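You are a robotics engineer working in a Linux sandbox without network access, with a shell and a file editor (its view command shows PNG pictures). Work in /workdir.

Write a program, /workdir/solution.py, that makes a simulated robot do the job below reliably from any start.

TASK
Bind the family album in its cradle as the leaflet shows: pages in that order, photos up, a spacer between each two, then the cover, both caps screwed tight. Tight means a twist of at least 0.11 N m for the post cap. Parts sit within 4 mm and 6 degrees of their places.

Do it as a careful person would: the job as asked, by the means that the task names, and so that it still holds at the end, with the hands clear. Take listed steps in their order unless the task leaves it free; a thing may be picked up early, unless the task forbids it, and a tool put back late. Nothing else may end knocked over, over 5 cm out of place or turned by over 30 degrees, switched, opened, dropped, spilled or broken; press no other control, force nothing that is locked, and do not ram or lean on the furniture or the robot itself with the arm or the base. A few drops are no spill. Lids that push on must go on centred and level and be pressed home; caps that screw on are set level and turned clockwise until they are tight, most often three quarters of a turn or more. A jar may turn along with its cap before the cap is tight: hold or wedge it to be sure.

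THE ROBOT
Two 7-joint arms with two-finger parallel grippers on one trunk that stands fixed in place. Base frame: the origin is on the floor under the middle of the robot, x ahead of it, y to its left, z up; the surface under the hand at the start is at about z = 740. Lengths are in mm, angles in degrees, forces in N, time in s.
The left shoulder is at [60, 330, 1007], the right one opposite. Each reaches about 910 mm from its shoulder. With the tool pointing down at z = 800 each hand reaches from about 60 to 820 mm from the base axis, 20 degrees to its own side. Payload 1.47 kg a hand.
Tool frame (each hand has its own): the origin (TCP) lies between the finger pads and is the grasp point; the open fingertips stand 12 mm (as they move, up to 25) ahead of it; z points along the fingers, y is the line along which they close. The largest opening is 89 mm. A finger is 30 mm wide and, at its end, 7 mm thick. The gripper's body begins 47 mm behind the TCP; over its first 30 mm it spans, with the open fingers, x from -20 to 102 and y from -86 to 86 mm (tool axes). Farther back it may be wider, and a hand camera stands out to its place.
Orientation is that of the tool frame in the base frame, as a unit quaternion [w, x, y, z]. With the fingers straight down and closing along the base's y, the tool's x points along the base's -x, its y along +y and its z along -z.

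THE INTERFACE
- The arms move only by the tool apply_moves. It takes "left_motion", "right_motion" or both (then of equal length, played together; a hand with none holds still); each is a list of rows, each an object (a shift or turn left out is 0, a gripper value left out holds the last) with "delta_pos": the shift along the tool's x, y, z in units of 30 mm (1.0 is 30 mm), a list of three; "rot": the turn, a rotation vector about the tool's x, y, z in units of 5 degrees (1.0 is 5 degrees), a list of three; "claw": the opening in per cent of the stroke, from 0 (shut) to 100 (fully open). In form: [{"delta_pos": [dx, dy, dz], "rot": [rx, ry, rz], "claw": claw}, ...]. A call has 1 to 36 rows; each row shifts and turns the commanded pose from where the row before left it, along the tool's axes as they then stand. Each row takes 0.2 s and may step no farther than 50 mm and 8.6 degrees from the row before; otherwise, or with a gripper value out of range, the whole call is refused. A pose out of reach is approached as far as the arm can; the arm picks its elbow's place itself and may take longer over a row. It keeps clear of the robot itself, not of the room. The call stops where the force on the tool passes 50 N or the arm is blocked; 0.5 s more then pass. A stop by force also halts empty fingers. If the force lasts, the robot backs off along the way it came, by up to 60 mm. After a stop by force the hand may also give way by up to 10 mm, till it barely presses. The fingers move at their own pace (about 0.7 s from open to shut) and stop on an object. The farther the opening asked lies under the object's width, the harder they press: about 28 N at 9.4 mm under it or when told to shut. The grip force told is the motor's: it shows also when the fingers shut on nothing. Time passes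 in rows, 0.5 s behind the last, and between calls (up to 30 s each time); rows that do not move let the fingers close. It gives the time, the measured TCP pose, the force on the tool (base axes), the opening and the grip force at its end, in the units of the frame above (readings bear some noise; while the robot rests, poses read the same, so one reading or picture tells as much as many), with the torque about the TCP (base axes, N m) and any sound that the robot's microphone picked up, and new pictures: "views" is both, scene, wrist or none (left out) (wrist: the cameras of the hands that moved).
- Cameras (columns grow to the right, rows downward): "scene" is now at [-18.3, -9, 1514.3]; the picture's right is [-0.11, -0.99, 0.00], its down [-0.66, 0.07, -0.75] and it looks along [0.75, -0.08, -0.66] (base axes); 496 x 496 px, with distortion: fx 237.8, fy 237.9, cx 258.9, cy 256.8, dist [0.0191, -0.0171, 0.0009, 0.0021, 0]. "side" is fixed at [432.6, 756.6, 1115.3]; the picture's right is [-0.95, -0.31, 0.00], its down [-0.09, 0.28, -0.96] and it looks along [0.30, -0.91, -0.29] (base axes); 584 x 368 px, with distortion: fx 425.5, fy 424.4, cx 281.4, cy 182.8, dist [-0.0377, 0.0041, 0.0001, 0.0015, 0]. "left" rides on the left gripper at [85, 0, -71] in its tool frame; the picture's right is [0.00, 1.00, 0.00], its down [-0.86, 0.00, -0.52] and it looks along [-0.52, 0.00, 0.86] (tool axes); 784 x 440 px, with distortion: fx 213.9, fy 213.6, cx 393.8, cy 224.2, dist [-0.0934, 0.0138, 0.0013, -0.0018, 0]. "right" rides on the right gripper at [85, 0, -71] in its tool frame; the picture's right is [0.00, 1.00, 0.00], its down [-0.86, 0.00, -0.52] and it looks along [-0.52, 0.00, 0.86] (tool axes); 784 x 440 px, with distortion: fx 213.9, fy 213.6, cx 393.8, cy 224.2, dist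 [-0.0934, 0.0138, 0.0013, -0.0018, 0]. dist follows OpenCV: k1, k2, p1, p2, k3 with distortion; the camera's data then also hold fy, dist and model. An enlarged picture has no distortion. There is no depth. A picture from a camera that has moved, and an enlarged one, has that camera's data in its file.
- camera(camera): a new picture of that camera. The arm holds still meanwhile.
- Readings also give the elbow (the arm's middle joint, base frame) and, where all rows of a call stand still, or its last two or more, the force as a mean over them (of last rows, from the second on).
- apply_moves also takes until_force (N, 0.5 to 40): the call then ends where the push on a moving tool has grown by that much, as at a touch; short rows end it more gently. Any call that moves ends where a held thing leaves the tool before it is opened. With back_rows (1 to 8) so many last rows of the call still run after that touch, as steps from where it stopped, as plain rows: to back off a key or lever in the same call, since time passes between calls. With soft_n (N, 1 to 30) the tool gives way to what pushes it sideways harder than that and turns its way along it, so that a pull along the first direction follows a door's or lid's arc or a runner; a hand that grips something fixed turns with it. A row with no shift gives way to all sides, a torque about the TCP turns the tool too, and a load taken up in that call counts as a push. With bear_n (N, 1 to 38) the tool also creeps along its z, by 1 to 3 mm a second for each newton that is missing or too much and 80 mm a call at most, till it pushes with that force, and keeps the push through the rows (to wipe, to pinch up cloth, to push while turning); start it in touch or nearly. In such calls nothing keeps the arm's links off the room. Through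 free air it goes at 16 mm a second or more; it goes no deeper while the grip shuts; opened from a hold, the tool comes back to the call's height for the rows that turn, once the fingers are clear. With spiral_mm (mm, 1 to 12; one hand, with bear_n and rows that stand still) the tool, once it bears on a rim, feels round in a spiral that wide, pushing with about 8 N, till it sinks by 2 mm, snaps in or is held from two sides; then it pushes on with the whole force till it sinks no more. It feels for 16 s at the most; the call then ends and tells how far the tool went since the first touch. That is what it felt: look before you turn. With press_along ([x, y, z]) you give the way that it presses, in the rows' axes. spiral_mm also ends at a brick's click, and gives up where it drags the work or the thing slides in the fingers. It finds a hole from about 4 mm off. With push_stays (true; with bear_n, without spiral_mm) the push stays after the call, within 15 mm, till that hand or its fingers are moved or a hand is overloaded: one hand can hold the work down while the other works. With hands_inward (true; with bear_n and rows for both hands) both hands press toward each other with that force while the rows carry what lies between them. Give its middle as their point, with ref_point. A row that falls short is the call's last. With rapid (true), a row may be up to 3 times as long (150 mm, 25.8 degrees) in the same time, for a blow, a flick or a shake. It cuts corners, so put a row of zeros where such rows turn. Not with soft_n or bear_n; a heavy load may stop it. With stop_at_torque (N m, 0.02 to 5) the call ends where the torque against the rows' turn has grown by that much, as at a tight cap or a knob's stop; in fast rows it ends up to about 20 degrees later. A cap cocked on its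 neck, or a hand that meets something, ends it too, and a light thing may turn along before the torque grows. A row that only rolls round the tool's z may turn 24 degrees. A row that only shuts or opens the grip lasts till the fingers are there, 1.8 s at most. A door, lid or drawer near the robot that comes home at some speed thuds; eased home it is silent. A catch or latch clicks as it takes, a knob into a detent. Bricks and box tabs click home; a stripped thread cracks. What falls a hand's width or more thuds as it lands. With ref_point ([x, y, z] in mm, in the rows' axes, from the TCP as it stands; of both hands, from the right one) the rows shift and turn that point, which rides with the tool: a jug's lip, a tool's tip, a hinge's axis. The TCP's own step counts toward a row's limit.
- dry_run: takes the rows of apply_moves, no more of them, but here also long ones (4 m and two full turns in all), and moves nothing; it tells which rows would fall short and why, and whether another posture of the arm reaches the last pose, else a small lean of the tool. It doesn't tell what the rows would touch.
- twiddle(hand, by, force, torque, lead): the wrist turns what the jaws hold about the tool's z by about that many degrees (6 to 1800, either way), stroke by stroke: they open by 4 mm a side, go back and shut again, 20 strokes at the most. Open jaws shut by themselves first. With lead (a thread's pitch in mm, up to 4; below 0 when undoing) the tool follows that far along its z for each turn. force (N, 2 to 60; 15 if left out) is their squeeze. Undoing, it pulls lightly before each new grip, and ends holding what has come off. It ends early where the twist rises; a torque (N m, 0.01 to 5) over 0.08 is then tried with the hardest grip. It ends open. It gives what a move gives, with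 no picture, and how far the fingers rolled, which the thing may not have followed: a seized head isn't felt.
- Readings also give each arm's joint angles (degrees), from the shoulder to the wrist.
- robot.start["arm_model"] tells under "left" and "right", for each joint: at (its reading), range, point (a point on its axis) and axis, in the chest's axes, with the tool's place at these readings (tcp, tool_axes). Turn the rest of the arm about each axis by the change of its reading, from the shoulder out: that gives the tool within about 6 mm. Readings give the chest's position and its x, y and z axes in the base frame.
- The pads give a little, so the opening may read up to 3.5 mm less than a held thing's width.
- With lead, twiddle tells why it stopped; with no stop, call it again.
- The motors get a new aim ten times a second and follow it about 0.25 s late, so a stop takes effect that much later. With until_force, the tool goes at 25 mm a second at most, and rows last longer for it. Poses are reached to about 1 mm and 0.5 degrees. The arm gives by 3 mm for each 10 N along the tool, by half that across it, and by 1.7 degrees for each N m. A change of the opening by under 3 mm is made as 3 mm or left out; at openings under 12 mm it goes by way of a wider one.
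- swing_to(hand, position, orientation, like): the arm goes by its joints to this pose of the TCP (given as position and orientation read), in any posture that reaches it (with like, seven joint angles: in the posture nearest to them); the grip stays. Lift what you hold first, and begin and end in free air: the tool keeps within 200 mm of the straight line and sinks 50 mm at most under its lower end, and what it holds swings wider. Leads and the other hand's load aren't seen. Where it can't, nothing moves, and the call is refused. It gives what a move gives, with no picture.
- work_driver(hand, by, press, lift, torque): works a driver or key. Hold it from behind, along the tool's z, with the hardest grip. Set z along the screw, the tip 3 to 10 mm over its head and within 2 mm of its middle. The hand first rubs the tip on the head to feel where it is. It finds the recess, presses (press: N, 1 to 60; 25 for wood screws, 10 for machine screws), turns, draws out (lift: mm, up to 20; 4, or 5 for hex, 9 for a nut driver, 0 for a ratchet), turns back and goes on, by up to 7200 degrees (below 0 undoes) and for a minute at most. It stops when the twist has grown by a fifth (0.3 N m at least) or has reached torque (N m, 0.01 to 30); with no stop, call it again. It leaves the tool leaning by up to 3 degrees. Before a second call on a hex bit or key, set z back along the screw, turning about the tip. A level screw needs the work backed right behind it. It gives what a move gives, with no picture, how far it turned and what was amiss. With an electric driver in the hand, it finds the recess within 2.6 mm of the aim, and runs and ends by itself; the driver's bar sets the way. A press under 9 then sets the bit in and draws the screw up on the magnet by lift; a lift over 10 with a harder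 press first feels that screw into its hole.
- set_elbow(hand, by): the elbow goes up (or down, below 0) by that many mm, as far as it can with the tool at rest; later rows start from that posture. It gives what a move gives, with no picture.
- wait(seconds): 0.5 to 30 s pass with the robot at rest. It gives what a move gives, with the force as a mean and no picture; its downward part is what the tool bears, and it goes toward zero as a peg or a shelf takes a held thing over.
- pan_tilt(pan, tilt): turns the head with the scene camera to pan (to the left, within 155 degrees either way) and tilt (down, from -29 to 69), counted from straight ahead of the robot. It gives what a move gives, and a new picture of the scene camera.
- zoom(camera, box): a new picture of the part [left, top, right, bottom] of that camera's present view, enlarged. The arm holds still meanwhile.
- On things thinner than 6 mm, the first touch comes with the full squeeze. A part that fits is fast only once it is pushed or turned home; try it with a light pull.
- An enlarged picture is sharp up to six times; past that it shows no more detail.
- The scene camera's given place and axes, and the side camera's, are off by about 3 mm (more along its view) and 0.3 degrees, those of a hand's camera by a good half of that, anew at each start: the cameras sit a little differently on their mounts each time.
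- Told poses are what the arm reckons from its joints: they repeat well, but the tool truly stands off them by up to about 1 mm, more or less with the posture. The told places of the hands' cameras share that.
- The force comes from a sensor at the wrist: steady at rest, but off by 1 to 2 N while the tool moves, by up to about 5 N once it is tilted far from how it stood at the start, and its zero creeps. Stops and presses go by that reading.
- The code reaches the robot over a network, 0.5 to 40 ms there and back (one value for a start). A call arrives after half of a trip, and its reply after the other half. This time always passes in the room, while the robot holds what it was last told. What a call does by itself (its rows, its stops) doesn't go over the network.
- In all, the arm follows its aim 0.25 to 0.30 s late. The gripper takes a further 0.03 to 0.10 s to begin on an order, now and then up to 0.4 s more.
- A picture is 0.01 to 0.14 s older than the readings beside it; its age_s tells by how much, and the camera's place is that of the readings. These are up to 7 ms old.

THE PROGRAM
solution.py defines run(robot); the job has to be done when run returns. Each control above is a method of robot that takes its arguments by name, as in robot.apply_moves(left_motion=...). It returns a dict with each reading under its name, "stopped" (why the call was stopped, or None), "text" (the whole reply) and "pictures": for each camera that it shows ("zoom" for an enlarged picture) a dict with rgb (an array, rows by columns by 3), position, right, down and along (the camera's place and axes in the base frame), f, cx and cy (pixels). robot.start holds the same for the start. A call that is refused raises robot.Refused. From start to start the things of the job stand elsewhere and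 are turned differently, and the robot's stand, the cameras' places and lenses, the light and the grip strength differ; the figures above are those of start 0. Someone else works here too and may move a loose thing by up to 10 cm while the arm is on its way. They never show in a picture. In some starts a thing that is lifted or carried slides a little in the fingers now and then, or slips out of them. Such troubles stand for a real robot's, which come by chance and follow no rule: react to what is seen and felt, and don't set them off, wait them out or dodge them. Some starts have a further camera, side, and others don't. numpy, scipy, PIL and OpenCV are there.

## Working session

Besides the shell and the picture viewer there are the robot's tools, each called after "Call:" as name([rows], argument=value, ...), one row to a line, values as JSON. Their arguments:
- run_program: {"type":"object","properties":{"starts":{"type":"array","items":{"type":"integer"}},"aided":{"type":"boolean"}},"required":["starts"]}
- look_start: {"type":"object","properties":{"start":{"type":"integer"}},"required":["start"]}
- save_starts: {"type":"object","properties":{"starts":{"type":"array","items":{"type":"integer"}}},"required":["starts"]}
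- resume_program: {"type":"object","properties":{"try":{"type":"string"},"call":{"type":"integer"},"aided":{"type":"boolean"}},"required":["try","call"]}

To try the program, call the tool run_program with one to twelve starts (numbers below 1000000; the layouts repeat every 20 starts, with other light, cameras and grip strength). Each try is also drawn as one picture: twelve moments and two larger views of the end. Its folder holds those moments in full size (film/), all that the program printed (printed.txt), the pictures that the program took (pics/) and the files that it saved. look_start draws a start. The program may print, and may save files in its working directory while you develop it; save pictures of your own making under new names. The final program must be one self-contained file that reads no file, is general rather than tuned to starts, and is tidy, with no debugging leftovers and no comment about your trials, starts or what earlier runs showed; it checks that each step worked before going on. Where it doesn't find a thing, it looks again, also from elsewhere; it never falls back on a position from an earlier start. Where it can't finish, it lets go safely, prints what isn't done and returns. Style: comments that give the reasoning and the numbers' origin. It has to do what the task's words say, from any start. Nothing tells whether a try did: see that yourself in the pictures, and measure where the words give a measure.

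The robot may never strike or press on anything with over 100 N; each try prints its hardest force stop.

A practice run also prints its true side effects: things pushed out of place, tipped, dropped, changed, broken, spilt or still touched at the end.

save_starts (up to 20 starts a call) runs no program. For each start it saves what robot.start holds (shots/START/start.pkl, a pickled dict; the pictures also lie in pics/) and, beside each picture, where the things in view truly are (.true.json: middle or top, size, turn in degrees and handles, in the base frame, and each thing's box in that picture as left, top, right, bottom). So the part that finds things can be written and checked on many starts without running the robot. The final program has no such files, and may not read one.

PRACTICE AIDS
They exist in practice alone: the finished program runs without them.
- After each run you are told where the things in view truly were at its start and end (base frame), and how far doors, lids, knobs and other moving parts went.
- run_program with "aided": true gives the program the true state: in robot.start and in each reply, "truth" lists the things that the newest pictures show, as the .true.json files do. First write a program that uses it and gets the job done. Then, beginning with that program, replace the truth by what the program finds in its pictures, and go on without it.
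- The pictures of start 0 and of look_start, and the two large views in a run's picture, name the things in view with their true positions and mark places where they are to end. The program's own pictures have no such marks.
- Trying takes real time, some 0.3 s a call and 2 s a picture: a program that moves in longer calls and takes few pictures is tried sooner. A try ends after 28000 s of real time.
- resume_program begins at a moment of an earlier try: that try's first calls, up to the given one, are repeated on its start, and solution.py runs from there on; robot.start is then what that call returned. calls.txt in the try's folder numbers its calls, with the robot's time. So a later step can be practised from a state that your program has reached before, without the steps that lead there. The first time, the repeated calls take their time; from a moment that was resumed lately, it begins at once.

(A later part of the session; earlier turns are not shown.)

View /workdir/v/a.png

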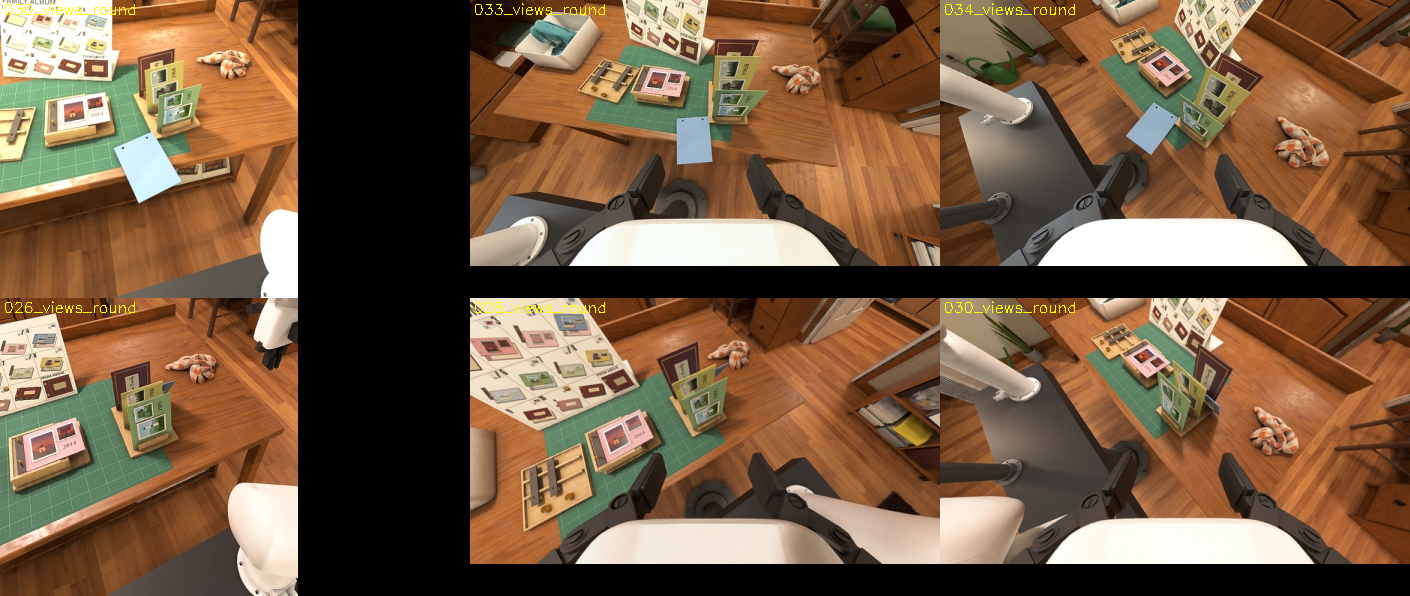

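```bash
cd /workdir && ls && wc -l src/*.py && cat mk.sh final.sh && cat src/f2_stray.py
```

```text
aik.py
an1.py
an2.py
bak
col.pk
col.py
cs.sh
e1.py
e2.py
e3.py
e4.py
e5.py
e6.py
ed.py
expo.py
final.sh
fk.py
gt.pk
h1.py
h2.py
h3.py
ht.pk
ht.py
ht2.py
hunt.py
hv.py
hz.py
kin.py
lg.sh
mk.sh
mktab.py
mont.py
off.py
pics
qs.py
rect.py
runs
s2.sh
s3.sh
shots
sl.sh
solution.py
src
start0
stats.py
summ.py
t1.py
t10.py
t11.py
t12.py
t13.py
t14.py
t15.py
t16.py
t17.py
t18.py
t19.py
t2.py
t20.py
t21.py
t22.py
t23.py
t24.py
t25.py
t26.py
t27.py
t28.py
t3.py
t4.py
t5.py
t6.py
t7.py
t8.py
t9.py
tile.py
v
xbase.py
    98 src/a_geom.py
   276 src/b_robot.py
   121 src/c_see.py
     1 src/case.py
   230 src/d_things.py
    30 src/dev.py
    25 src/drop.py
   106 src/e_holds.py
   514 src/e_job.py
   514 src/e_job_old.py
   180 src/f2_stray.py
   457 src/f_job.py
   358 src/g_small.py
    11 src/res.py
     1 src/tab.py
    37 src/x0.py
    81 src/x1.py
    16 src/x10.py
    24 src/x11.py
    23 src/x12.py
    36 src/x13.py
     4 src/x14.py
     8 src/x15.py
    43 src/x2.py
    13 src/x3.py
    14 src/x4.py
    34 src/x5.py
    12 src/x6.py
     9 src/x7.py
    12 src/x8.py
    21 src/x9.py
  3309 total
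cat src/a_geom.py src/b_robot.py src/c_see.py src/d_things.py src/e_holds.py src/f_job.py src/f2_stray.py src/g_small.py src/dev.py $@ > solution.py; python -m pyflakes solution.py 2>/dev/null; python -c "import ast;ast.parse(open('solution.py').read())"
cat src/a_geom.py src/b_robot.py src/c_see.py src/d_things.py src/e_holds.py src/f_job.py src/f2_stray.py src/g_small.py | grep -v '^ *DBG(' > solution.py
python -c "import ast;ast.parse(open('solution.py').read())"; wc solution.py; grep -n 'DBG\|_sys' solution.py

    # ------------------------------------------------------------ a sheet that has fallen

    def nearer_hand(self, point):
        return min(self.right, self.left, key=lambda hand: np.linalg.norm(point - hand.shoulder))

    def views_round(self, spot, margin):
        """Pictures of a spot from the head, and from a hand on as many sides as it reaches."""
        hand = self.nearer_hand(spot)
        self.park(self.right)
        self.park(self.left)
        self.cell.turn_head(spot)
        space = [[*spot[:2], z] for z in (TABLE, RACK_TOP + 20)]
        views = [self.cell.look("scene", space, margin)]
        for bearing in hand.side * (np.arange(-80, 150, 40) + 9 * (self.again % 4)):
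            # So the spot shows above the picture's middle, clear of the fingers.
            R = downward(bearing, 49)
            lookout = Pose([*spot[:2], TABLE + 410] - 200 * level(bearing) - R @ LENS, R)
            if hand.stretch(lookout) < FULL_STRETCH - 10 and lookout.backed(WRIST[0]).p[0] > 100:
                with suppress(Trouble):
                    hand.swing(lookout)
                    hand.grip(STROKE)
                    views.append(self.cell.look(hand.name, space, margin))
        self.park(hand)
        return views

    def see_stray(self, sheet):
        """Its pose.  A far find is looked at again from round about it."""
        tint = hued(sheet.colour)
        for _ in range(2):
            spot = sheet.lost_at
            views = self.views_round(spot, 380)
            score, pose = hunt(views, tint, np.array([*spot[:2], TABLE + 80]), [300, 300, 80])
            DBG(len(views), score, pose, 'tilt', np.degrees(np.arccos(abs(pose.R[2, 2]))))
            # What seems to lie out beyond the table's edge, 200 mm from the rack, is on the floor.
            if score < 0.16 or pose.p[0] < self.rack[0] - 250:
                raise Trouble("it has fallen and cannot be seen")
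            sheet.lost_at = pose.p
            if np.linalg.norm((pose.p - spot)[:2]) < 90:
                break
        pose = right_way_round(views, tint, pose)
        DBG(pose, pose.R[:, 0], pose.R[:, 2])
        return pose

    def reach_for_stray(self, sheet):
        """One that still stands on its bound end is taken there.  Any other is slid to the
        table's edge, along it to the bay before the cradle, and turned till its free end juts out."""
        bay = self.spine.p[1] - 120
        for round_ in range(10):
            pose = self.see_stray(sheet)
            if pose.R[2, 0] > 0.64:
                return self.stand_up(sheet, pose)
            x, y, _ = pose.p
            self.table_edge = edge = self.table_edge or self.feel_edge(y)
            beside, askew = y - self.rack[1], -heading(-pose.R[:, 0])
            if x > self.rack[0] - 60 and -150 < beside < 100:
                self.drag(sheet, pose, x, self.rack[1] + (150 if beside > -40 else -190))
            elif x > edge + (90 if beside > 0 else 36):
                # Out from between rack, cradle and tray; aslant by turns, in case it is wedged.
                self.drag(sheet, pose, edge + 24, y + (0, 70, -50)[round_ % 3])
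            elif abs(y - bay) > 40 or abs(askew) > 15 and not edge + 12 < x < edge + 36:
                self.drag(sheet, pose, edge + 22, bay)   # from here its corners pass the cradle
            elif abs(askew) > 15:
                self.spin(sheet, pose, askew)
            elif not max(edge + 12, 315) < x < edge + 60:
                self.drag(sheet, pose, max(edge + 35, 324), y)
            else:
                self.view_album()   # the fall may have knocked its top sheet off the posts
                self.park(self.right)
                return self.scoop(pose)
        raise Trouble("it cannot be brought to the table's edge")

    def stand_up(self, sheet, pose):
        """It may lean on a neighbour.  The gap between them is wider lower down, so the fingers
        take it from the side, set it upright, and glide round it to the free end."""
        hand = self.right
        lean = np.degrees(np.arcsin(pose.R[2, 2]))
        tipped = [pose.turned(pose.R[:, 1], -share * lean, pose @ [-90, 0, 0]) for share in np.linspace(0, 1, 5)]
        # All of these stay on the margin.  One that leans little has room at its top.
        entries = [right_grip(-15, -53, 70), right_grip(15, -53, 50), right_grip(79, -25, 0)]
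        entries = [entry for entry in entries[::1 if abs(lean) > 7 else -1]
                   if max(hand.stretch(step @ entry) for step in tipped) < FULL_STRETCH - 5]
        if not entries:
            raise Trouble("it stands out of reach")
        entry, plan = entries[max(self.again - 1, 0) % len(entries)], plan_draw(hand, tipped[-1])
        DBG(lean, len(entries), entry)
        before = (pose @ entry).backed(60)
        hand.swing(hand.within_reach(before.at_height(TABLE + 310)))
        hand.move(before, width=12)
        if hand.move(pose @ entry, until_force=4):
            raise Trouble("the fingers met something beside it")
        hand.grip(0)
        self.check_hold(hand, sheet.thickness)
        hand.move(*[step.shifted(Z) @ entry for step in tipped], speed=40, spin=20)
        hand.grip(10)
        if entry.p[1] < -50:
            hand.move(tipped[-1] @ right_grip(68, -50, 45), speed=80)
        hand.move(plan[1], speed=80)
        return plan

    def feel_edge(self, stray_y):
        """Where the table ends toward the robot, felt well beside the fallen sheet."""
        hand = self.right
        y = -60 if stray_y < -290 else -520   # between these stands the arm's own foot
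        above = pinch(np.array([self.spine.p[0] - 280, y, TABLE + 40]), 90, 0)
        hand.swing(above.at_height(TABLE + 310))
        for _ in range(4):
            hand.move(above, width=0)
            if not hand.move(above.shifted(-48 * Z), until_force=3):
                break
            hand.move(above)
            above = above.shifted(-40 * X)
        if not hand.move(hand.aim.shifted(120 * X), until_force=3):
            raise Trouble("the table's edge cannot be felt")
        edge = hand.pose.p[0] + 7   # a finger's thickness
        DBG(edge, self.spine.p[0] - edge)
        hand.move(hand.aim.shifted(-15 * X), above)
        return edge

    def slide(self, point, shift, turn_by=0, about=None):
        """Press the shut fingertips on a sheet and move them; they hold better than the table."""
        hand = self.nearer_hand(point + shift / 2)
        # The camera has to stay on the side away from the rack.
        tool = pinch(point, np.copysign(90, point[1] - self.rack[1]) - turn_by / 2, 0)
        hand.swing(hand.within_reach(tool.at_height(TABLE + 310)))
        hand.move(tool.shifted(30 * Z), width=0)
        if not hand.move(tool.shifted(-15 * Z), until_force=2.5):
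            raise Trouble("it is not where it was seen")
        start = hand.aim
        path = [start.turned(Z, share * turn_by, about).shifted(share * shift) for share in np.linspace(0, 1, 7)]
        # The harder the press, the faster the fingers follow a sheet that comes off its prop.
        hand.move(start, start, *path, speed=max(30, np.linalg.norm(shift) / 5), spin=30,
                  bear_n=9 if point[2] > TABLE + 12 else 4)
        DBG(hand.pose, hand.read("ft_force"))
        hand.rise(hand.aim.p[2] + 50)

    def drag(self, sheet, pose, x, y):
        """Near its middle a propped sheet cannot tip; but the fingers have to be over the table,
        and the gripper, 60 mm thick to either side, off the sheets in the rack."""
        others = [rod for other in self.sheets[1:] for rod in rods(other.pose, 60, (90, -65, 90, 65))]
        point = max(pose @ [[a, b, 0] for a in spread(72, 8) for b in spread(48, 8)], key=lambda point: (
            min(point[0] - self.table_edge - 22, 0) + min(clearance(point, others) - 25, 0)
            - np.linalg.norm(point - pose.p) / 3))
        if clearance(point, others) < 0:
            raise Trouble("it lies among the other sheets, out of the fingers' reach")
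        sheet.lost_at = np.array([x, y, pose.p[2]])
        self.slide(point, sheet.lost_at - pose.p)

    def spin(self, sheet, pose, turn_by):
        """A sheet does not follow a twist of the fingers, but it follows a corner led round its
        middle, by four fifths.  The corner must move onto the table, or the middle drifts off it."""
        way = np.sign(turn_by)
        corners = [(way * heading(corner - pose.p), corner) for corner in pose @ (SHEET_CORNERS - 9 * np.sign(SHEET_CORNERS))]
        start, corner = min((pair for pair in corners if pair[0] > -95), key=lambda pair: pair[0])
        self.slide(corner, np.zeros(3), way * min(1.2 * abs(turn_by), 35 - start, 90), pose.p)

    def scoop(self, pose):
        """The lower finger lifts the end that juts out, till the sheet lies between the fingers.
        The hand is pitched down so far that it clears the plate on which the arms stand: by 50
        degrees for a sheet's middle at x = 335, and by 1 degree less for each 3.5 mm more."""
        hand, grip, opening = self.right, top_grip(0), 42
        pitch = max(50 - (pose.p[0] - 335) / 3.5, 35) + self.again
        flat = Pose([*pose.p[:2], TABLE + 2], axes(level(heading(pose.R[:, 0])), np.sign(pose.R[2, 2]) * Z))
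        hinge, axis = flat @ [-90, 0, 0], np.cross(flat.R[:, 0], Z)
        raised = flat.turned(axis, pitch, hinge)
        hold = raised @ grip
        on_lower_finger = raised @ [90, 0, 0] - opening / 2 * np.cross(axis, raised.R[:, 0])
        # Half the opening makes up the last 7 degrees.
        path = [hold.shifted(flat.turned(axis, angle, hinge) @ [90, 0, 0] - on_lower_finger)
                for angle in np.linspace(-1, pitch - 7, 8)]
        before = path[0].shifted(25 * flat.R[:, 0])
        hand.swing(before.shifted([100, 0, 280]), then=before)
        hand.move(before.shifted(60 * Z), before, width=opening)
        if hand.move(path[0], until_force=4):
            raise Trouble("the fingers met something beside it")
        hand.move(*path, speed=50)
        # Then it is to hang plumb, turned so that the last joint keeps off its ends.
        over, roll = hold.p + 80 * X, np.clip(hand.read("joint angles")[6], -90, 90)
        plumb = lifted(Pose(over, downward(hand.azimuth(over) - roll)), grip, CARRY_HEIGHT)
        return grip, hold, hold.shifted(70 * Z), hand.within_reach(plumb)
```

```bash
cd /workdir && cat src/f_job.py
```

```text
# ---------------------------------------------------------------- the job

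class Job:
    def __init__(self, robot):
        self.cell = Cell(robot)
        self.left, self.right = self.cell.left, self.cell.right
        self.sheets = []          # those still to come
        self.bearer = None        # the hand that has the next one
        self.top = None           # the last one laid
        self.stack_top = BACK_TOP
        self.spine = None         # the posts' frame, as last seen
        self.tray = None
        self.vacant = None        # a place on its rails from which a spacer was taken
        self.rack = None          # its middle
        self.table_edge = None    # its x; felt only where a fallen sheet calls for it
        self.capped = []          # the posts that bear a tight cap
        self.riding = 0           # the album's side that stands too high: -1 near, 1 far
        self.again = 0            # how often the present step has gone wrong
        self.let_go = False       # whether its part has been left on the posts

    # ------------------------------------------------------------ trouble

    def attempt(self, name, step):
        """Do a step, afresh after each trouble; tells whether it is done."""
        self.let_go = False
        for self.again in range(8):
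            try:
                step()
                return True
            except (Trouble, ValueError, cv2.error) as why:
                print(f"{name}: {why}")
                DBG('TROUBLE', name, why)
            self.clear(keep_sheet=True)
        return False

    def clear(self, keep_sheet=False):
        """Put back what the hands hold, and take them out of the way.  A sheet that has
        got as far as the handover is kept as long as there is hope."""
        self.note_loss()
        for hand in sorted((self.right, self.left), key=lambda hand: hand.holds):
            if keep_sheet and hand.holds and (self.sheet_offered or self.sheet_passed):
                continue
            for action in (self.unload, self.park):
                try:
                    action(hand)
                except Trouble as why:
                    print(why)
                self.note_loss()

    def unload(self, hand):
        if hand.holds:
            hand.put_back()
        hand.load = None
        if not self.parked(hand):
            hand.grip(hand.width + 8)
            hand.move(hand.aim.backed(70), speed=80)

    def note_loss(self):
        """A sheet that has left its hand short of the posts is sought where that happened.
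        Over its slot it may have fallen back; over the posts, onto them."""
        hand = self.bearer
        if hand is None or hand.holds:
            return
        sheet, self.bearer = self.sheets[0], None
        sheet.lost_at = hand.pose @ (90 * Z)
        if sheet.pose is not None and np.linalg.norm(sheet.lost_at - sheet.pose.p) > 150:
            sheet.pose = None
        self.let_go = hand is self.left and sheet.lost_at[2] < POST_TIP + 40

    @property
    def sheet_offered(self):
        return self.right.holds and (self.right.pose @ self.right.load).gap(HANDOVER)[0] < 15

    @property
    def sheet_passed(self):
        return self.bearer is self.left and self.left.holds

    def check_hold(self, hand, width):
        # The pads give, so the opening may read less than a thick thing's width.
        if not max(width / 2, width - 4) < hand.width < min(width + 4, 1.7 * width):
            raise Trouble(f"it is not in the {hand.name} hand")

    # ------------------------------------------------------------ finding

    def rest(self, hand):
        """Out to the side, an arm is in the way of neither the other nor the head.
        A swing does not tip a load, so the left hand stays level with a sheet."""
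        if hand is self.left and self.sheet_passed:
            return Pose([430, 560, TABLE + 380], turn(Z, 50) @ (HANDOVER @ SIDE_GRIP).R)
        return Pose([330, -480 * hand.side, TABLE + 360], downward(0))

    def parked(self, hand):
        return hand.aim.gap(self.rest(hand))[0] < 5

    def park(self, hand):
        if not self.parked(hand):
            hand.rise(TABLE + 320 + 60 * hand.holds)
            hand.swing(self.rest(hand))

    def overviews(self):
        """Pictures of the whole table, each from another place."""
        table = [[400, -520, TABLE], [400, 540, TABLE],
                 [1100, -400, TABLE + 270], [1100, 400, TABLE + 270]]
        self.park(self.right)
        self.park(self.left)
        for aside in (0, 200):
            self.cell.turn_head(np.array([650, aside, TABLE + 60]))
            yield self.cell.look("scene", table, aside)
        for hand in (self.right, self.left):
            if not hand.holds:
                hand.swing(Pose([400, -150 * hand.side, TABLE + 400], downward(0, 55)))
                yield self.cell.look(hand.name, table, 0)
                self.park(hand)

    def seek(self, what, finder):
        for view in self.overviews():
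            found = finder(view)
            if found is not None:
                self.park(self.right)
                self.park(self.left)
                return found
        raise Trouble(f"{what} cannot be seen")

    def see_leaflet(self, view):
        guess = Pose([900, 0, TABLE + 131], turn(Y, 30) @ axes(-Y, -X))   # it leans back by 30 degrees
        score, pose = scan(view, LEAFLET, guess, 320, 8, spread(36, 3), WHITE)[0]
        view = self.cell.look(view.camera, pose @ LEAFLET.rim, 30)
        pose, share = refine(view, LEAFLET, pose, (8, 8, 8, 2, 1, 3), 10)
        colours = read_leaflet(view, pose)
        DBG(score, share, np.array(colours).ravel())
        # Above this brightness a colour is clipped; another camera may show it better.
        clipped = max(colour[0] for colour in colours) > 5.35 + 0.1 * self.again
        return colours if score > 0.65 and share > 0.6 and not clipped else None

    def see_rack(self, view):
        """The clearest sheet gives the rack's line, along which the others stand.  They are
        matched to the leaflet all at once: a cast of the light then cancels out."""
        def tint(image):
            return np.max([sheet.tint(image) for sheet in self.sheets], axis=0)

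        outline = sheet_end(28, 4)
        _, first = scan(view, outline, standing(580, -280), 280, 4, spread(40, 4), tint)[0]
        line = turn(Z, heading(first.R[:, 1]) - 90)
        view = self.cell.look(view.camera, [first @ [90, 0, 0] + x * line[:, 0] for x in (-150, 150)], 90)
        # A photo's edge may outscore a dark sheet, so some spare outlines take part.
        scores, poses = zip(*scan(view, outline, first, (200, 14), 2, spread(4, 2), tint, line,
                                  len(self.sheets) + 3, 24))
        gaps = colour_gaps([sheet.colour for sheet in self.sheets], [sheet_colour(view, pose) for pose in poses])
        matches = linear_sum_assignment(gaps - scores)[1]
        DBG([(round(scores[i], 2), round(gaps[k, i], 2)) for k, i in enumerate(matches)])
        if min(scores[i] for i in matches) < 0.45:
            return None
        for sheet, i in zip(self.sheets, matches):
            sheet.pose = poses[i]
        self.rack = np.mean([sheet.pose.p for sheet in self.sheets], axis=0)
        return True

    def see_tray(self, view):
        anywhere = Pose([620, 200, RAIL_TOP])
        score, tray = scan(view, TRAY, anywhere, 320, 5, spread(45, 3), pale_wood)[0]
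        DBG(score, tray)
        return tray if score > 0.5 else None

    def see_album(self, view, guess, reach, turns, step, least):
        """The posts' frame, from the topmost sheet or else from the endpaper."""
        outline, tint, to_posts = ENDPAPER, WHITE, Pose([0, 88.4, 0])
        if self.top is not None:
            outline, tint, to_posts = SHEET, self.top.tint, SHEET_HOLES
        guess = guess.at_height(self.stack_top) @ to_posts.inverse()
        found = locate(view, outline, guess, reach, turns, step, (5, 5, 0, 0, 0, 4), tint, least=least)
        return None if found is None else (found @ to_posts).at_height(POST_TIP)

    def find_album(self):
        anywhere = Pose([620, 90, 0])
        self.spine = self.seek("the album", lambda view: self.see_album(view, anywhere, 300, 30, 4, 0.55))

    def view_album(self):
        """Look down on the album with the right hand, and seek it if it is gone."""
        hand = self.right
        self.park(self.left)
        for _ in range(2):
            hand.rise(TABLE + 200)
            hand.move(overhead(hand, self.spine @ [0, -55, -7], 210 + 10 * self.again), width=STROKE)
            view = self.cell.look("right", self.spine @ SHEET_HOLES.inverse() @ SHEET_CORNERS, 45)
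            spine = self.see_album(view, self.spine, 20, 4, 2, 0.3)
            if spine is not None:
                self.spine = spine
                return view
            self.find_album()
        raise Trouble("the album cannot be seen from above")

    def see_posts(self, camera, reach, posts=PAIR):
        view = self.cell.look(camera, self.spine @ posts, reach + 8)
        spine = find_posts(view, self.spine.at_height(POST_TIP), reach, self.stack_top, posts)
        if spine is None:
            raise Trouble("the posts are not where they were")
        self.spine = spine

    def calibrate(self, hand):
        """A hand's camera sits up to 4 mm off its told place.  Seen at three rolls of
        the wrist, the endpaper seems to circle by that error; its height gives the rest."""
        paper = self.spine.at_height(BACK_TOP) @ Pose([0, -88.4, 0])

        def pose(lean, roll=0):
            return Pose(paper.p, downward(hand.azimuth(paper.p), lean) @ turn(Z, roll)).backed(65)

        lean = hand.least_lean(pose)
        hand.move(pose(lean).at_height(TABLE + 280).shifted([-80, 0, 0]), width=STROKE)
        rows, seen = [[0, 0, 10, 0, 0, 0]], [[10 * BACK_TOP]]
        for roll in (0, 75, -75):
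            hand.move(pose(lean, roll))
            view = self.cell.look(hand.name, paper @ ENDPAPER.rim, 20)
            found = locate(view, ENDPAPER, paper, 21, 2, 3, (5, 5, 5, 0, 0, 3), WHITE, least=0.4)
            if found is None:
                raise Trouble("the album has moved")
            rows.append(np.hstack([np.eye(3), -hand.pose.R]))
            seen.append(found.p)
        solution, misfit = np.linalg.lstsq(np.vstack(rows), np.concatenate(seen), rcond=None)[:2]
        DBG(solution, misfit)
        if misfit[0] > 4:
            raise Trouble("the album has moved")
        hand.mount_error += solution[3:]
        hand.move(pose(lean))
        self.park(hand)
        self.spine = upright(Pose(solution[:3], found.R), POST_TIP) @ Pose([0, 88.4, 0])

    def get_ready(self):
        colours = self.seek("the leaflet", self.see_leaflet)
        self.sheets = [Sheet(f"page {i + 1}", colour, PAGE) for i, colour in enumerate(colours[:4])]
        self.sheets.append(Sheet("the cover", colours[4], COVER))
        self.tray = self.seek("the tray", self.see_tray)
        self.find_album()
        self.calibrate(self.left)
        self.calibrate(self.right)

    def check_stack(self, hand, outline, thickness, tint):
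        """A sheet or spacer has to lie flat on the stack: only with both posts through
        its holes can it lie that low.  If so, it counts to the stack."""
        guess = self.spine.at_height(self.stack_top + thickness)
        view = self.cell.look(hand.name, guess @ outline.rim, 32)
        found = locate(view, outline, guess, (10, 28), 3, 1, (2, 2, 4, 0, 2, 2), tint, least=0.35)
        if found is None or np.abs((found @ PAIR)[:, 2] - guess.p[2]).max() > 4:
            raise Trouble("it does not lie on the posts")
        self.stack_top += thickness
        self.spine = upright(found, POST_TIP)

    # ------------------------------------------------------------ sheets

    def add_sheet(self):
        sheet, hand = self.sheets[0], self.right
        if self.let_go:
            # If the second look fails too, it counts as fallen.
            self.let_go, sheet.pose, sheet.lost_at = False, None, self.spine @ [0, -70, 0]
            hand.move(overhead(hand, self.spine.p, 210 + 15 * self.again), width=STROKE)
        else:
            if self.sheet_passed:
                self.view_album()
                self.park(hand)
                self.left.swing(HANDOVER @ SHEET_HOLES @ self.left.load.inverse())
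            else:
                if not self.sheet_offered:
                    self.draw_sheet(sheet)
                self.pass_sheet(sheet)
            self.lay_sheet(sheet)
        self.check_stack(hand, BOUND_END, sheet.thickness, sheet.tint)
        self.top = self.sheets.pop(0)
        self.park(hand)   # it hangs in the left hand's way out

    def reach_into_rack(self, sheet):
        """Set the right hand's fingers astride a sheet in its slot; gives the plan to draw it."""
        hand = self.right
        if sheet.pose is None:
            self.seek(sheet.name, self.see_rack)
        grip = plan_draw(hand, sheet.pose)[0]
        # From 35 mm before the sheet the camera sees its face, and so its lean.
        lookout = (sheet.pose @ grip).shifted(75 * Z + 35 * sheet.pose.R[:, 2]).turned(sheet.pose.R[:, 1], -15)
        self.park(self.left)
        self.park(hand)
        hand.swing(lookout.shifted([-50, 0, 50]))
        hand.move(lookout, width=18)
        view = self.cell.look("right", sheet.pose @ SHEET_CORNERS, 35)
        nearby = [other.colour for other in self.sheets if other.pose.gap(sheet.pose)[0] < 105]
        guess, sheet.pose = sheet.pose, None
        score, guess = scan(view, sheet_end(60, 5), guess, 20, 1.5, spread(4, 1), sheet.tint)[0]
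        pose, share = refine(view, sheet_end(130, 12), guess, (1.5, 4, 6, 3, 4, 0), 3)
        gaps = colour_gaps(nearby, [sheet_colour(view, pose)])
        DBG(score, share, pose @ [90, 0, 0], np.degrees(np.arcsin(pose.R[2, 2])), gaps.ravel(), sheet.name)
        # Should the rack have been shifted, this would be a neighbour, whose colour fits
        # better by 0.06 or more; the cameras' own differences make up to 0.02.
        if score < 0.35 or share < 0.6 or gaps[0] > gaps.min() + 0.02 + 0.004 * self.again:
            raise Trouble("it is not where it was seen")
        face = pose.shifted((RACK_TOP - (pose @ [90, 0, 0])[2]) * Z)
        pose = face.backed(sheet.thickness / 2)
        grip, hold, free, out = plan_draw(hand, pose)
        # Keep to the middle between its neighbours, which lean by 2 mm over the fingers' depth.
        tops = np.array([(pose.inverse() @ other.pose @ [90, 0, 0])[2] for other in self.sheets[1:]])
        middle = (tops[tops > 0].min(initial=40) + tops[tops < 0].max(initial=-40)) / 2
        astride = Pose((pose @ grip).p + np.clip(middle + 2, -4, 2) * pose.R[:, 2], hold.R)
        hand.move(astride.shifted(34 * pose.R[:, 0]), speed=100)
        if hand.move(astride, until_force=5):
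            raise Trouble("the fingers met something beside it")
        sheet.pose = face
        return grip, hold, free, out

    def draw_sheet(self, sheet):
        """Take a sheet with the right hand and bring it to the handover."""
        hand = self.right
        if sheet.lost_at is None and self.again > 4:
            sheet.lost_at = self.rack
        astray = sheet.pose is None and sheet.lost_at is not None
        grip, hold, free, out = self.reach_for_stray(sheet) if astray else self.reach_into_rack(sheet)
        hand.move(hold, speed=30, width=8)
        hand.grip(0)
        self.check_hold(hand, sheet.thickness)
        self.bearer, hand.load, hand.way_back = hand, grip.inverse(), [hold]
        hand.carry(free, speed=50)
        hand.carry(out, speed=100, spin=30)
        # Draw it in before turning it, which takes reach; but keep it well over the table.
        near = Pose([np.clip(self.spine.p[0] - 110, 440, 550), -230, out.p[2]], out.R)
        offer = HANDOVER @ grip
        hand.raise_elbow()
        hand.carry(*[hand.within_reach(lifted(near.toward(offer, share), grip, CARRY_HEIGHT - 20 * share ** 2))
                     for share in np.linspace(0, 0.9, 10)])
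        hand.carry(offer)
        self.check_hold(hand, sheet.thickness)

    def pass_sheet(self, sheet):
        """From the right hand to the left, whose camera first sees how it hangs."""
        left, right = self.left, self.right
        right.raise_elbow()
        guess = right.pose @ right.load
        for back, aside in ((75, 160), (100, 120), (50, 200)):
            left.swing((guess @ SIDE_GRIP).backed(back).shifted(aside * Y))
            view = self.cell.look("left", guess @ SHEET_CORNERS, 40)
            pose = locate(view, SHEET, guess, 36, 20, 3, (5, 5, 1, 0, 0, 4), sheet.tint, guess.R, 0.27)
            if pose is not None:
                break
        else:
            raise Trouble("it cannot be seen in the right hand")
        take = pose.backed(sheet.thickness / 2) @ SIDE_GRIP
        # The upper arm passes the upright here, where rows may spin the shoulder to its end.
        left.swing(take.backed(75))
        left.grip(30)
        left.move(take, speed=80)
        left.grip(0)
        self.check_hold(left, sheet.thickness)
        self.bearer, left.load, right.load = left, left.pose.inverse() @ pose @ SHEET_HOLES, None
        # Should all else fail, it can be left lying on top of the posts.
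        left.way_back = [self.over_posts(sheet, z) for z in (POST_TIP, TABLE + 250)]
        right.grip(30)
        right.move(right.aim.backed(40), right.aim.backed(40).shifted([-40, -170, -30]))

    def over_posts(self, sheet, z, aside=0):
        """The left hand's pose with the sheet's underside this high at the holes."""
        place = self.spine.at_height(z + sheet.thickness) @ Pose([0, aside, 0], turn(X, -LAY_TILT))
        return place @ self.left.load.inverse()

    def see_holes(self, sheet):
        """How the sheet lies in the left hand; the wider search is for one that has slid."""
        guess = self.left.pose @ self.left.load
        for reach, turns in ((8, 4), (45, 20)):
            view = self.cell.look("right", guess @ PAIR, reach + 22)
            found = locate(view, BOUND_END, guess, reach, turns, 1.5, (3, 3, 3, 0, 0, 3),
                           sheet.tint, guess.R, 0.3)
            if found is not None:
                found, share = refine(view, HOLES, found, (1, 1, 2, 0, 0, 1), 1)
                DBG(share, guess.inverse() @ found)
                if share > 0.7:
                    self.left.load = self.left.pose.inverse() @ found
                    return
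        raise Trouble("its holes cannot be seen")

    def line_up(self, place, see):
        """Bring the holes of what the left hand holds over the posts, look and correct.
        Holes of 8 mm take the posts' 3.4 mm tips from 2.3 mm off."""
        hand = self.left
        for _ in range(4):
            hand.move(place(POST_TIP + 11), place(POST_TIP + 4.5), speed=60)
            see()
            off = np.abs(hand.pose @ hand.load @ PAIR - self.spine @ PAIR)[:, :2].max()
            DBG(off)
            if off < 0.85:
                break
        if off > 1.5:
            raise Trouble("it does not stay over the posts")

    def thread(self, sheet, most_torque):
        """Lower the holes over the posts; if they catch, lift the sheet off again."""
        hand = self.left
        self.see_posts("right", 15)
        hand.move(self.over_posts(sheet, POST_TIP + 16), speed=80)
        self.see_holes(sheet)
        self.line_up(lambda z: self.over_posts(sheet, z), lambda: self.see_holes(sheet))
        free = hand.read("ft_torque")
        hand.move(self.over_posts(sheet, max(self.stack_top + 3.5, BACK_TOP + 9)), speed=15)
        DBG(hand.read("ft_torque") - free)
        caught = (hand.read("ft_torque") - free) @ self.spine.R[:, 0] > most_torque
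        if caught:
            hand.move(*[self.over_posts(sheet, POST_TIP + 25, aside) for aside in (0, -38)], speed=40)
        return not caught

    def lay_sheet(self, sheet):
        left, right = self.left, self.right
        beside = self.over_posts(sheet, POST_TIP + 25, -38)
        left.move(beside.at_height(TABLE + 270))
        left.move(beside)
        lookout = overhead(right, self.spine @ [0, -5, 0], 210)
        right.move(lookout.shifted(60 * Z), lookout, width=STROKE)
        # Caught on a post's tip, the sheet twists the hand with some 0.4 N m; holes that
        # merely rub on the posts give up to 0.3.
        if not any(self.thread(sheet, most_torque) for most_torque in (0.25, 0.3, 0.35)):
            raise Trouble("it does not go over the posts")
        bound = left.pose @ left.load
        self.bearer, left.load, self.let_go = None, None, True
        left.grip(sheet.thickness + 5)
        # Slide out under the free end: drawn back, the finger would let the sheet tip off a post.
        out = left.aim.shifted(-76 * bound.R[:, 1]).turned(bound.R[:, 0], 2, bound.p)
        left.move(out, speed=100)
        left.move(out.backed(70), out.backed(70).shifted([0, 60, 120]))

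    def nudge(self, hand, start, end, facing):
        """Push the album with the sides of the open fingers, 16 mm from their middle."""
        def beside(point, lean):
            return pinch(point - 16 * unit(end - start), facing, lean)

        lean = hand.least_lean(lambda lean: beside(start, lean))
        hand.move(beside(start, lean).shifted(45 * Z), width=70)
        if hand.move(beside(start, lean), until_force=4):
            raise Trouble("the fingers met something beside the album")
        hand.move(beside(end, lean), speed=10, until_force=3)
        hand.move(beside(start, lean), beside(start, lean).shifted(45 * Z), speed=80)

    def square_up(self):
        """The finger drags the loose album a little with each sheet: push it home again."""
        for pushes in range(4):
            view = self.view_album()
            guess = self.spine.at_height(FENCE_TOP) @ Pose([0, 15, 0])
            home = locate(view, FENCE, guess, (6, 22), 3, 2, (3, 3, 0, 0, 0, 3), pale_wood, least=0.35)
            if home is None:
                raise Trouble("the cradle cannot be seen")
            creep = (home.inverse() @ self.spine.p)[1]
            DBG(home.inverse() @ self.spine)
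            if creep > -1.5 - 0.3 * pushes:
                return
            # The sheets' free ends lie 168 mm from the posts.
            self.nudge(self.right, *(home @ [[0, y - 168, -1] for y in (creep - 8, 1.5)]), heading(home.R[:, 1]))
        raise Trouble("the album does not go home in its cradle")

    def push_off_fence(self, side):
        """One side of the album rides on the cradle's fence: push it in, just over the fence."""
        self.view_album()
        self.park(self.right)
        path = self.spine.at_height(FENCE_TOP + 2) @ [[side * (65 + x), -40, 0] for x in (14, -7)]
        self.left.move(overhead(self.left, self.spine.p, 260))
        self.nudge(self.left, *path, heading(self.spine.R[:, 0]))
```

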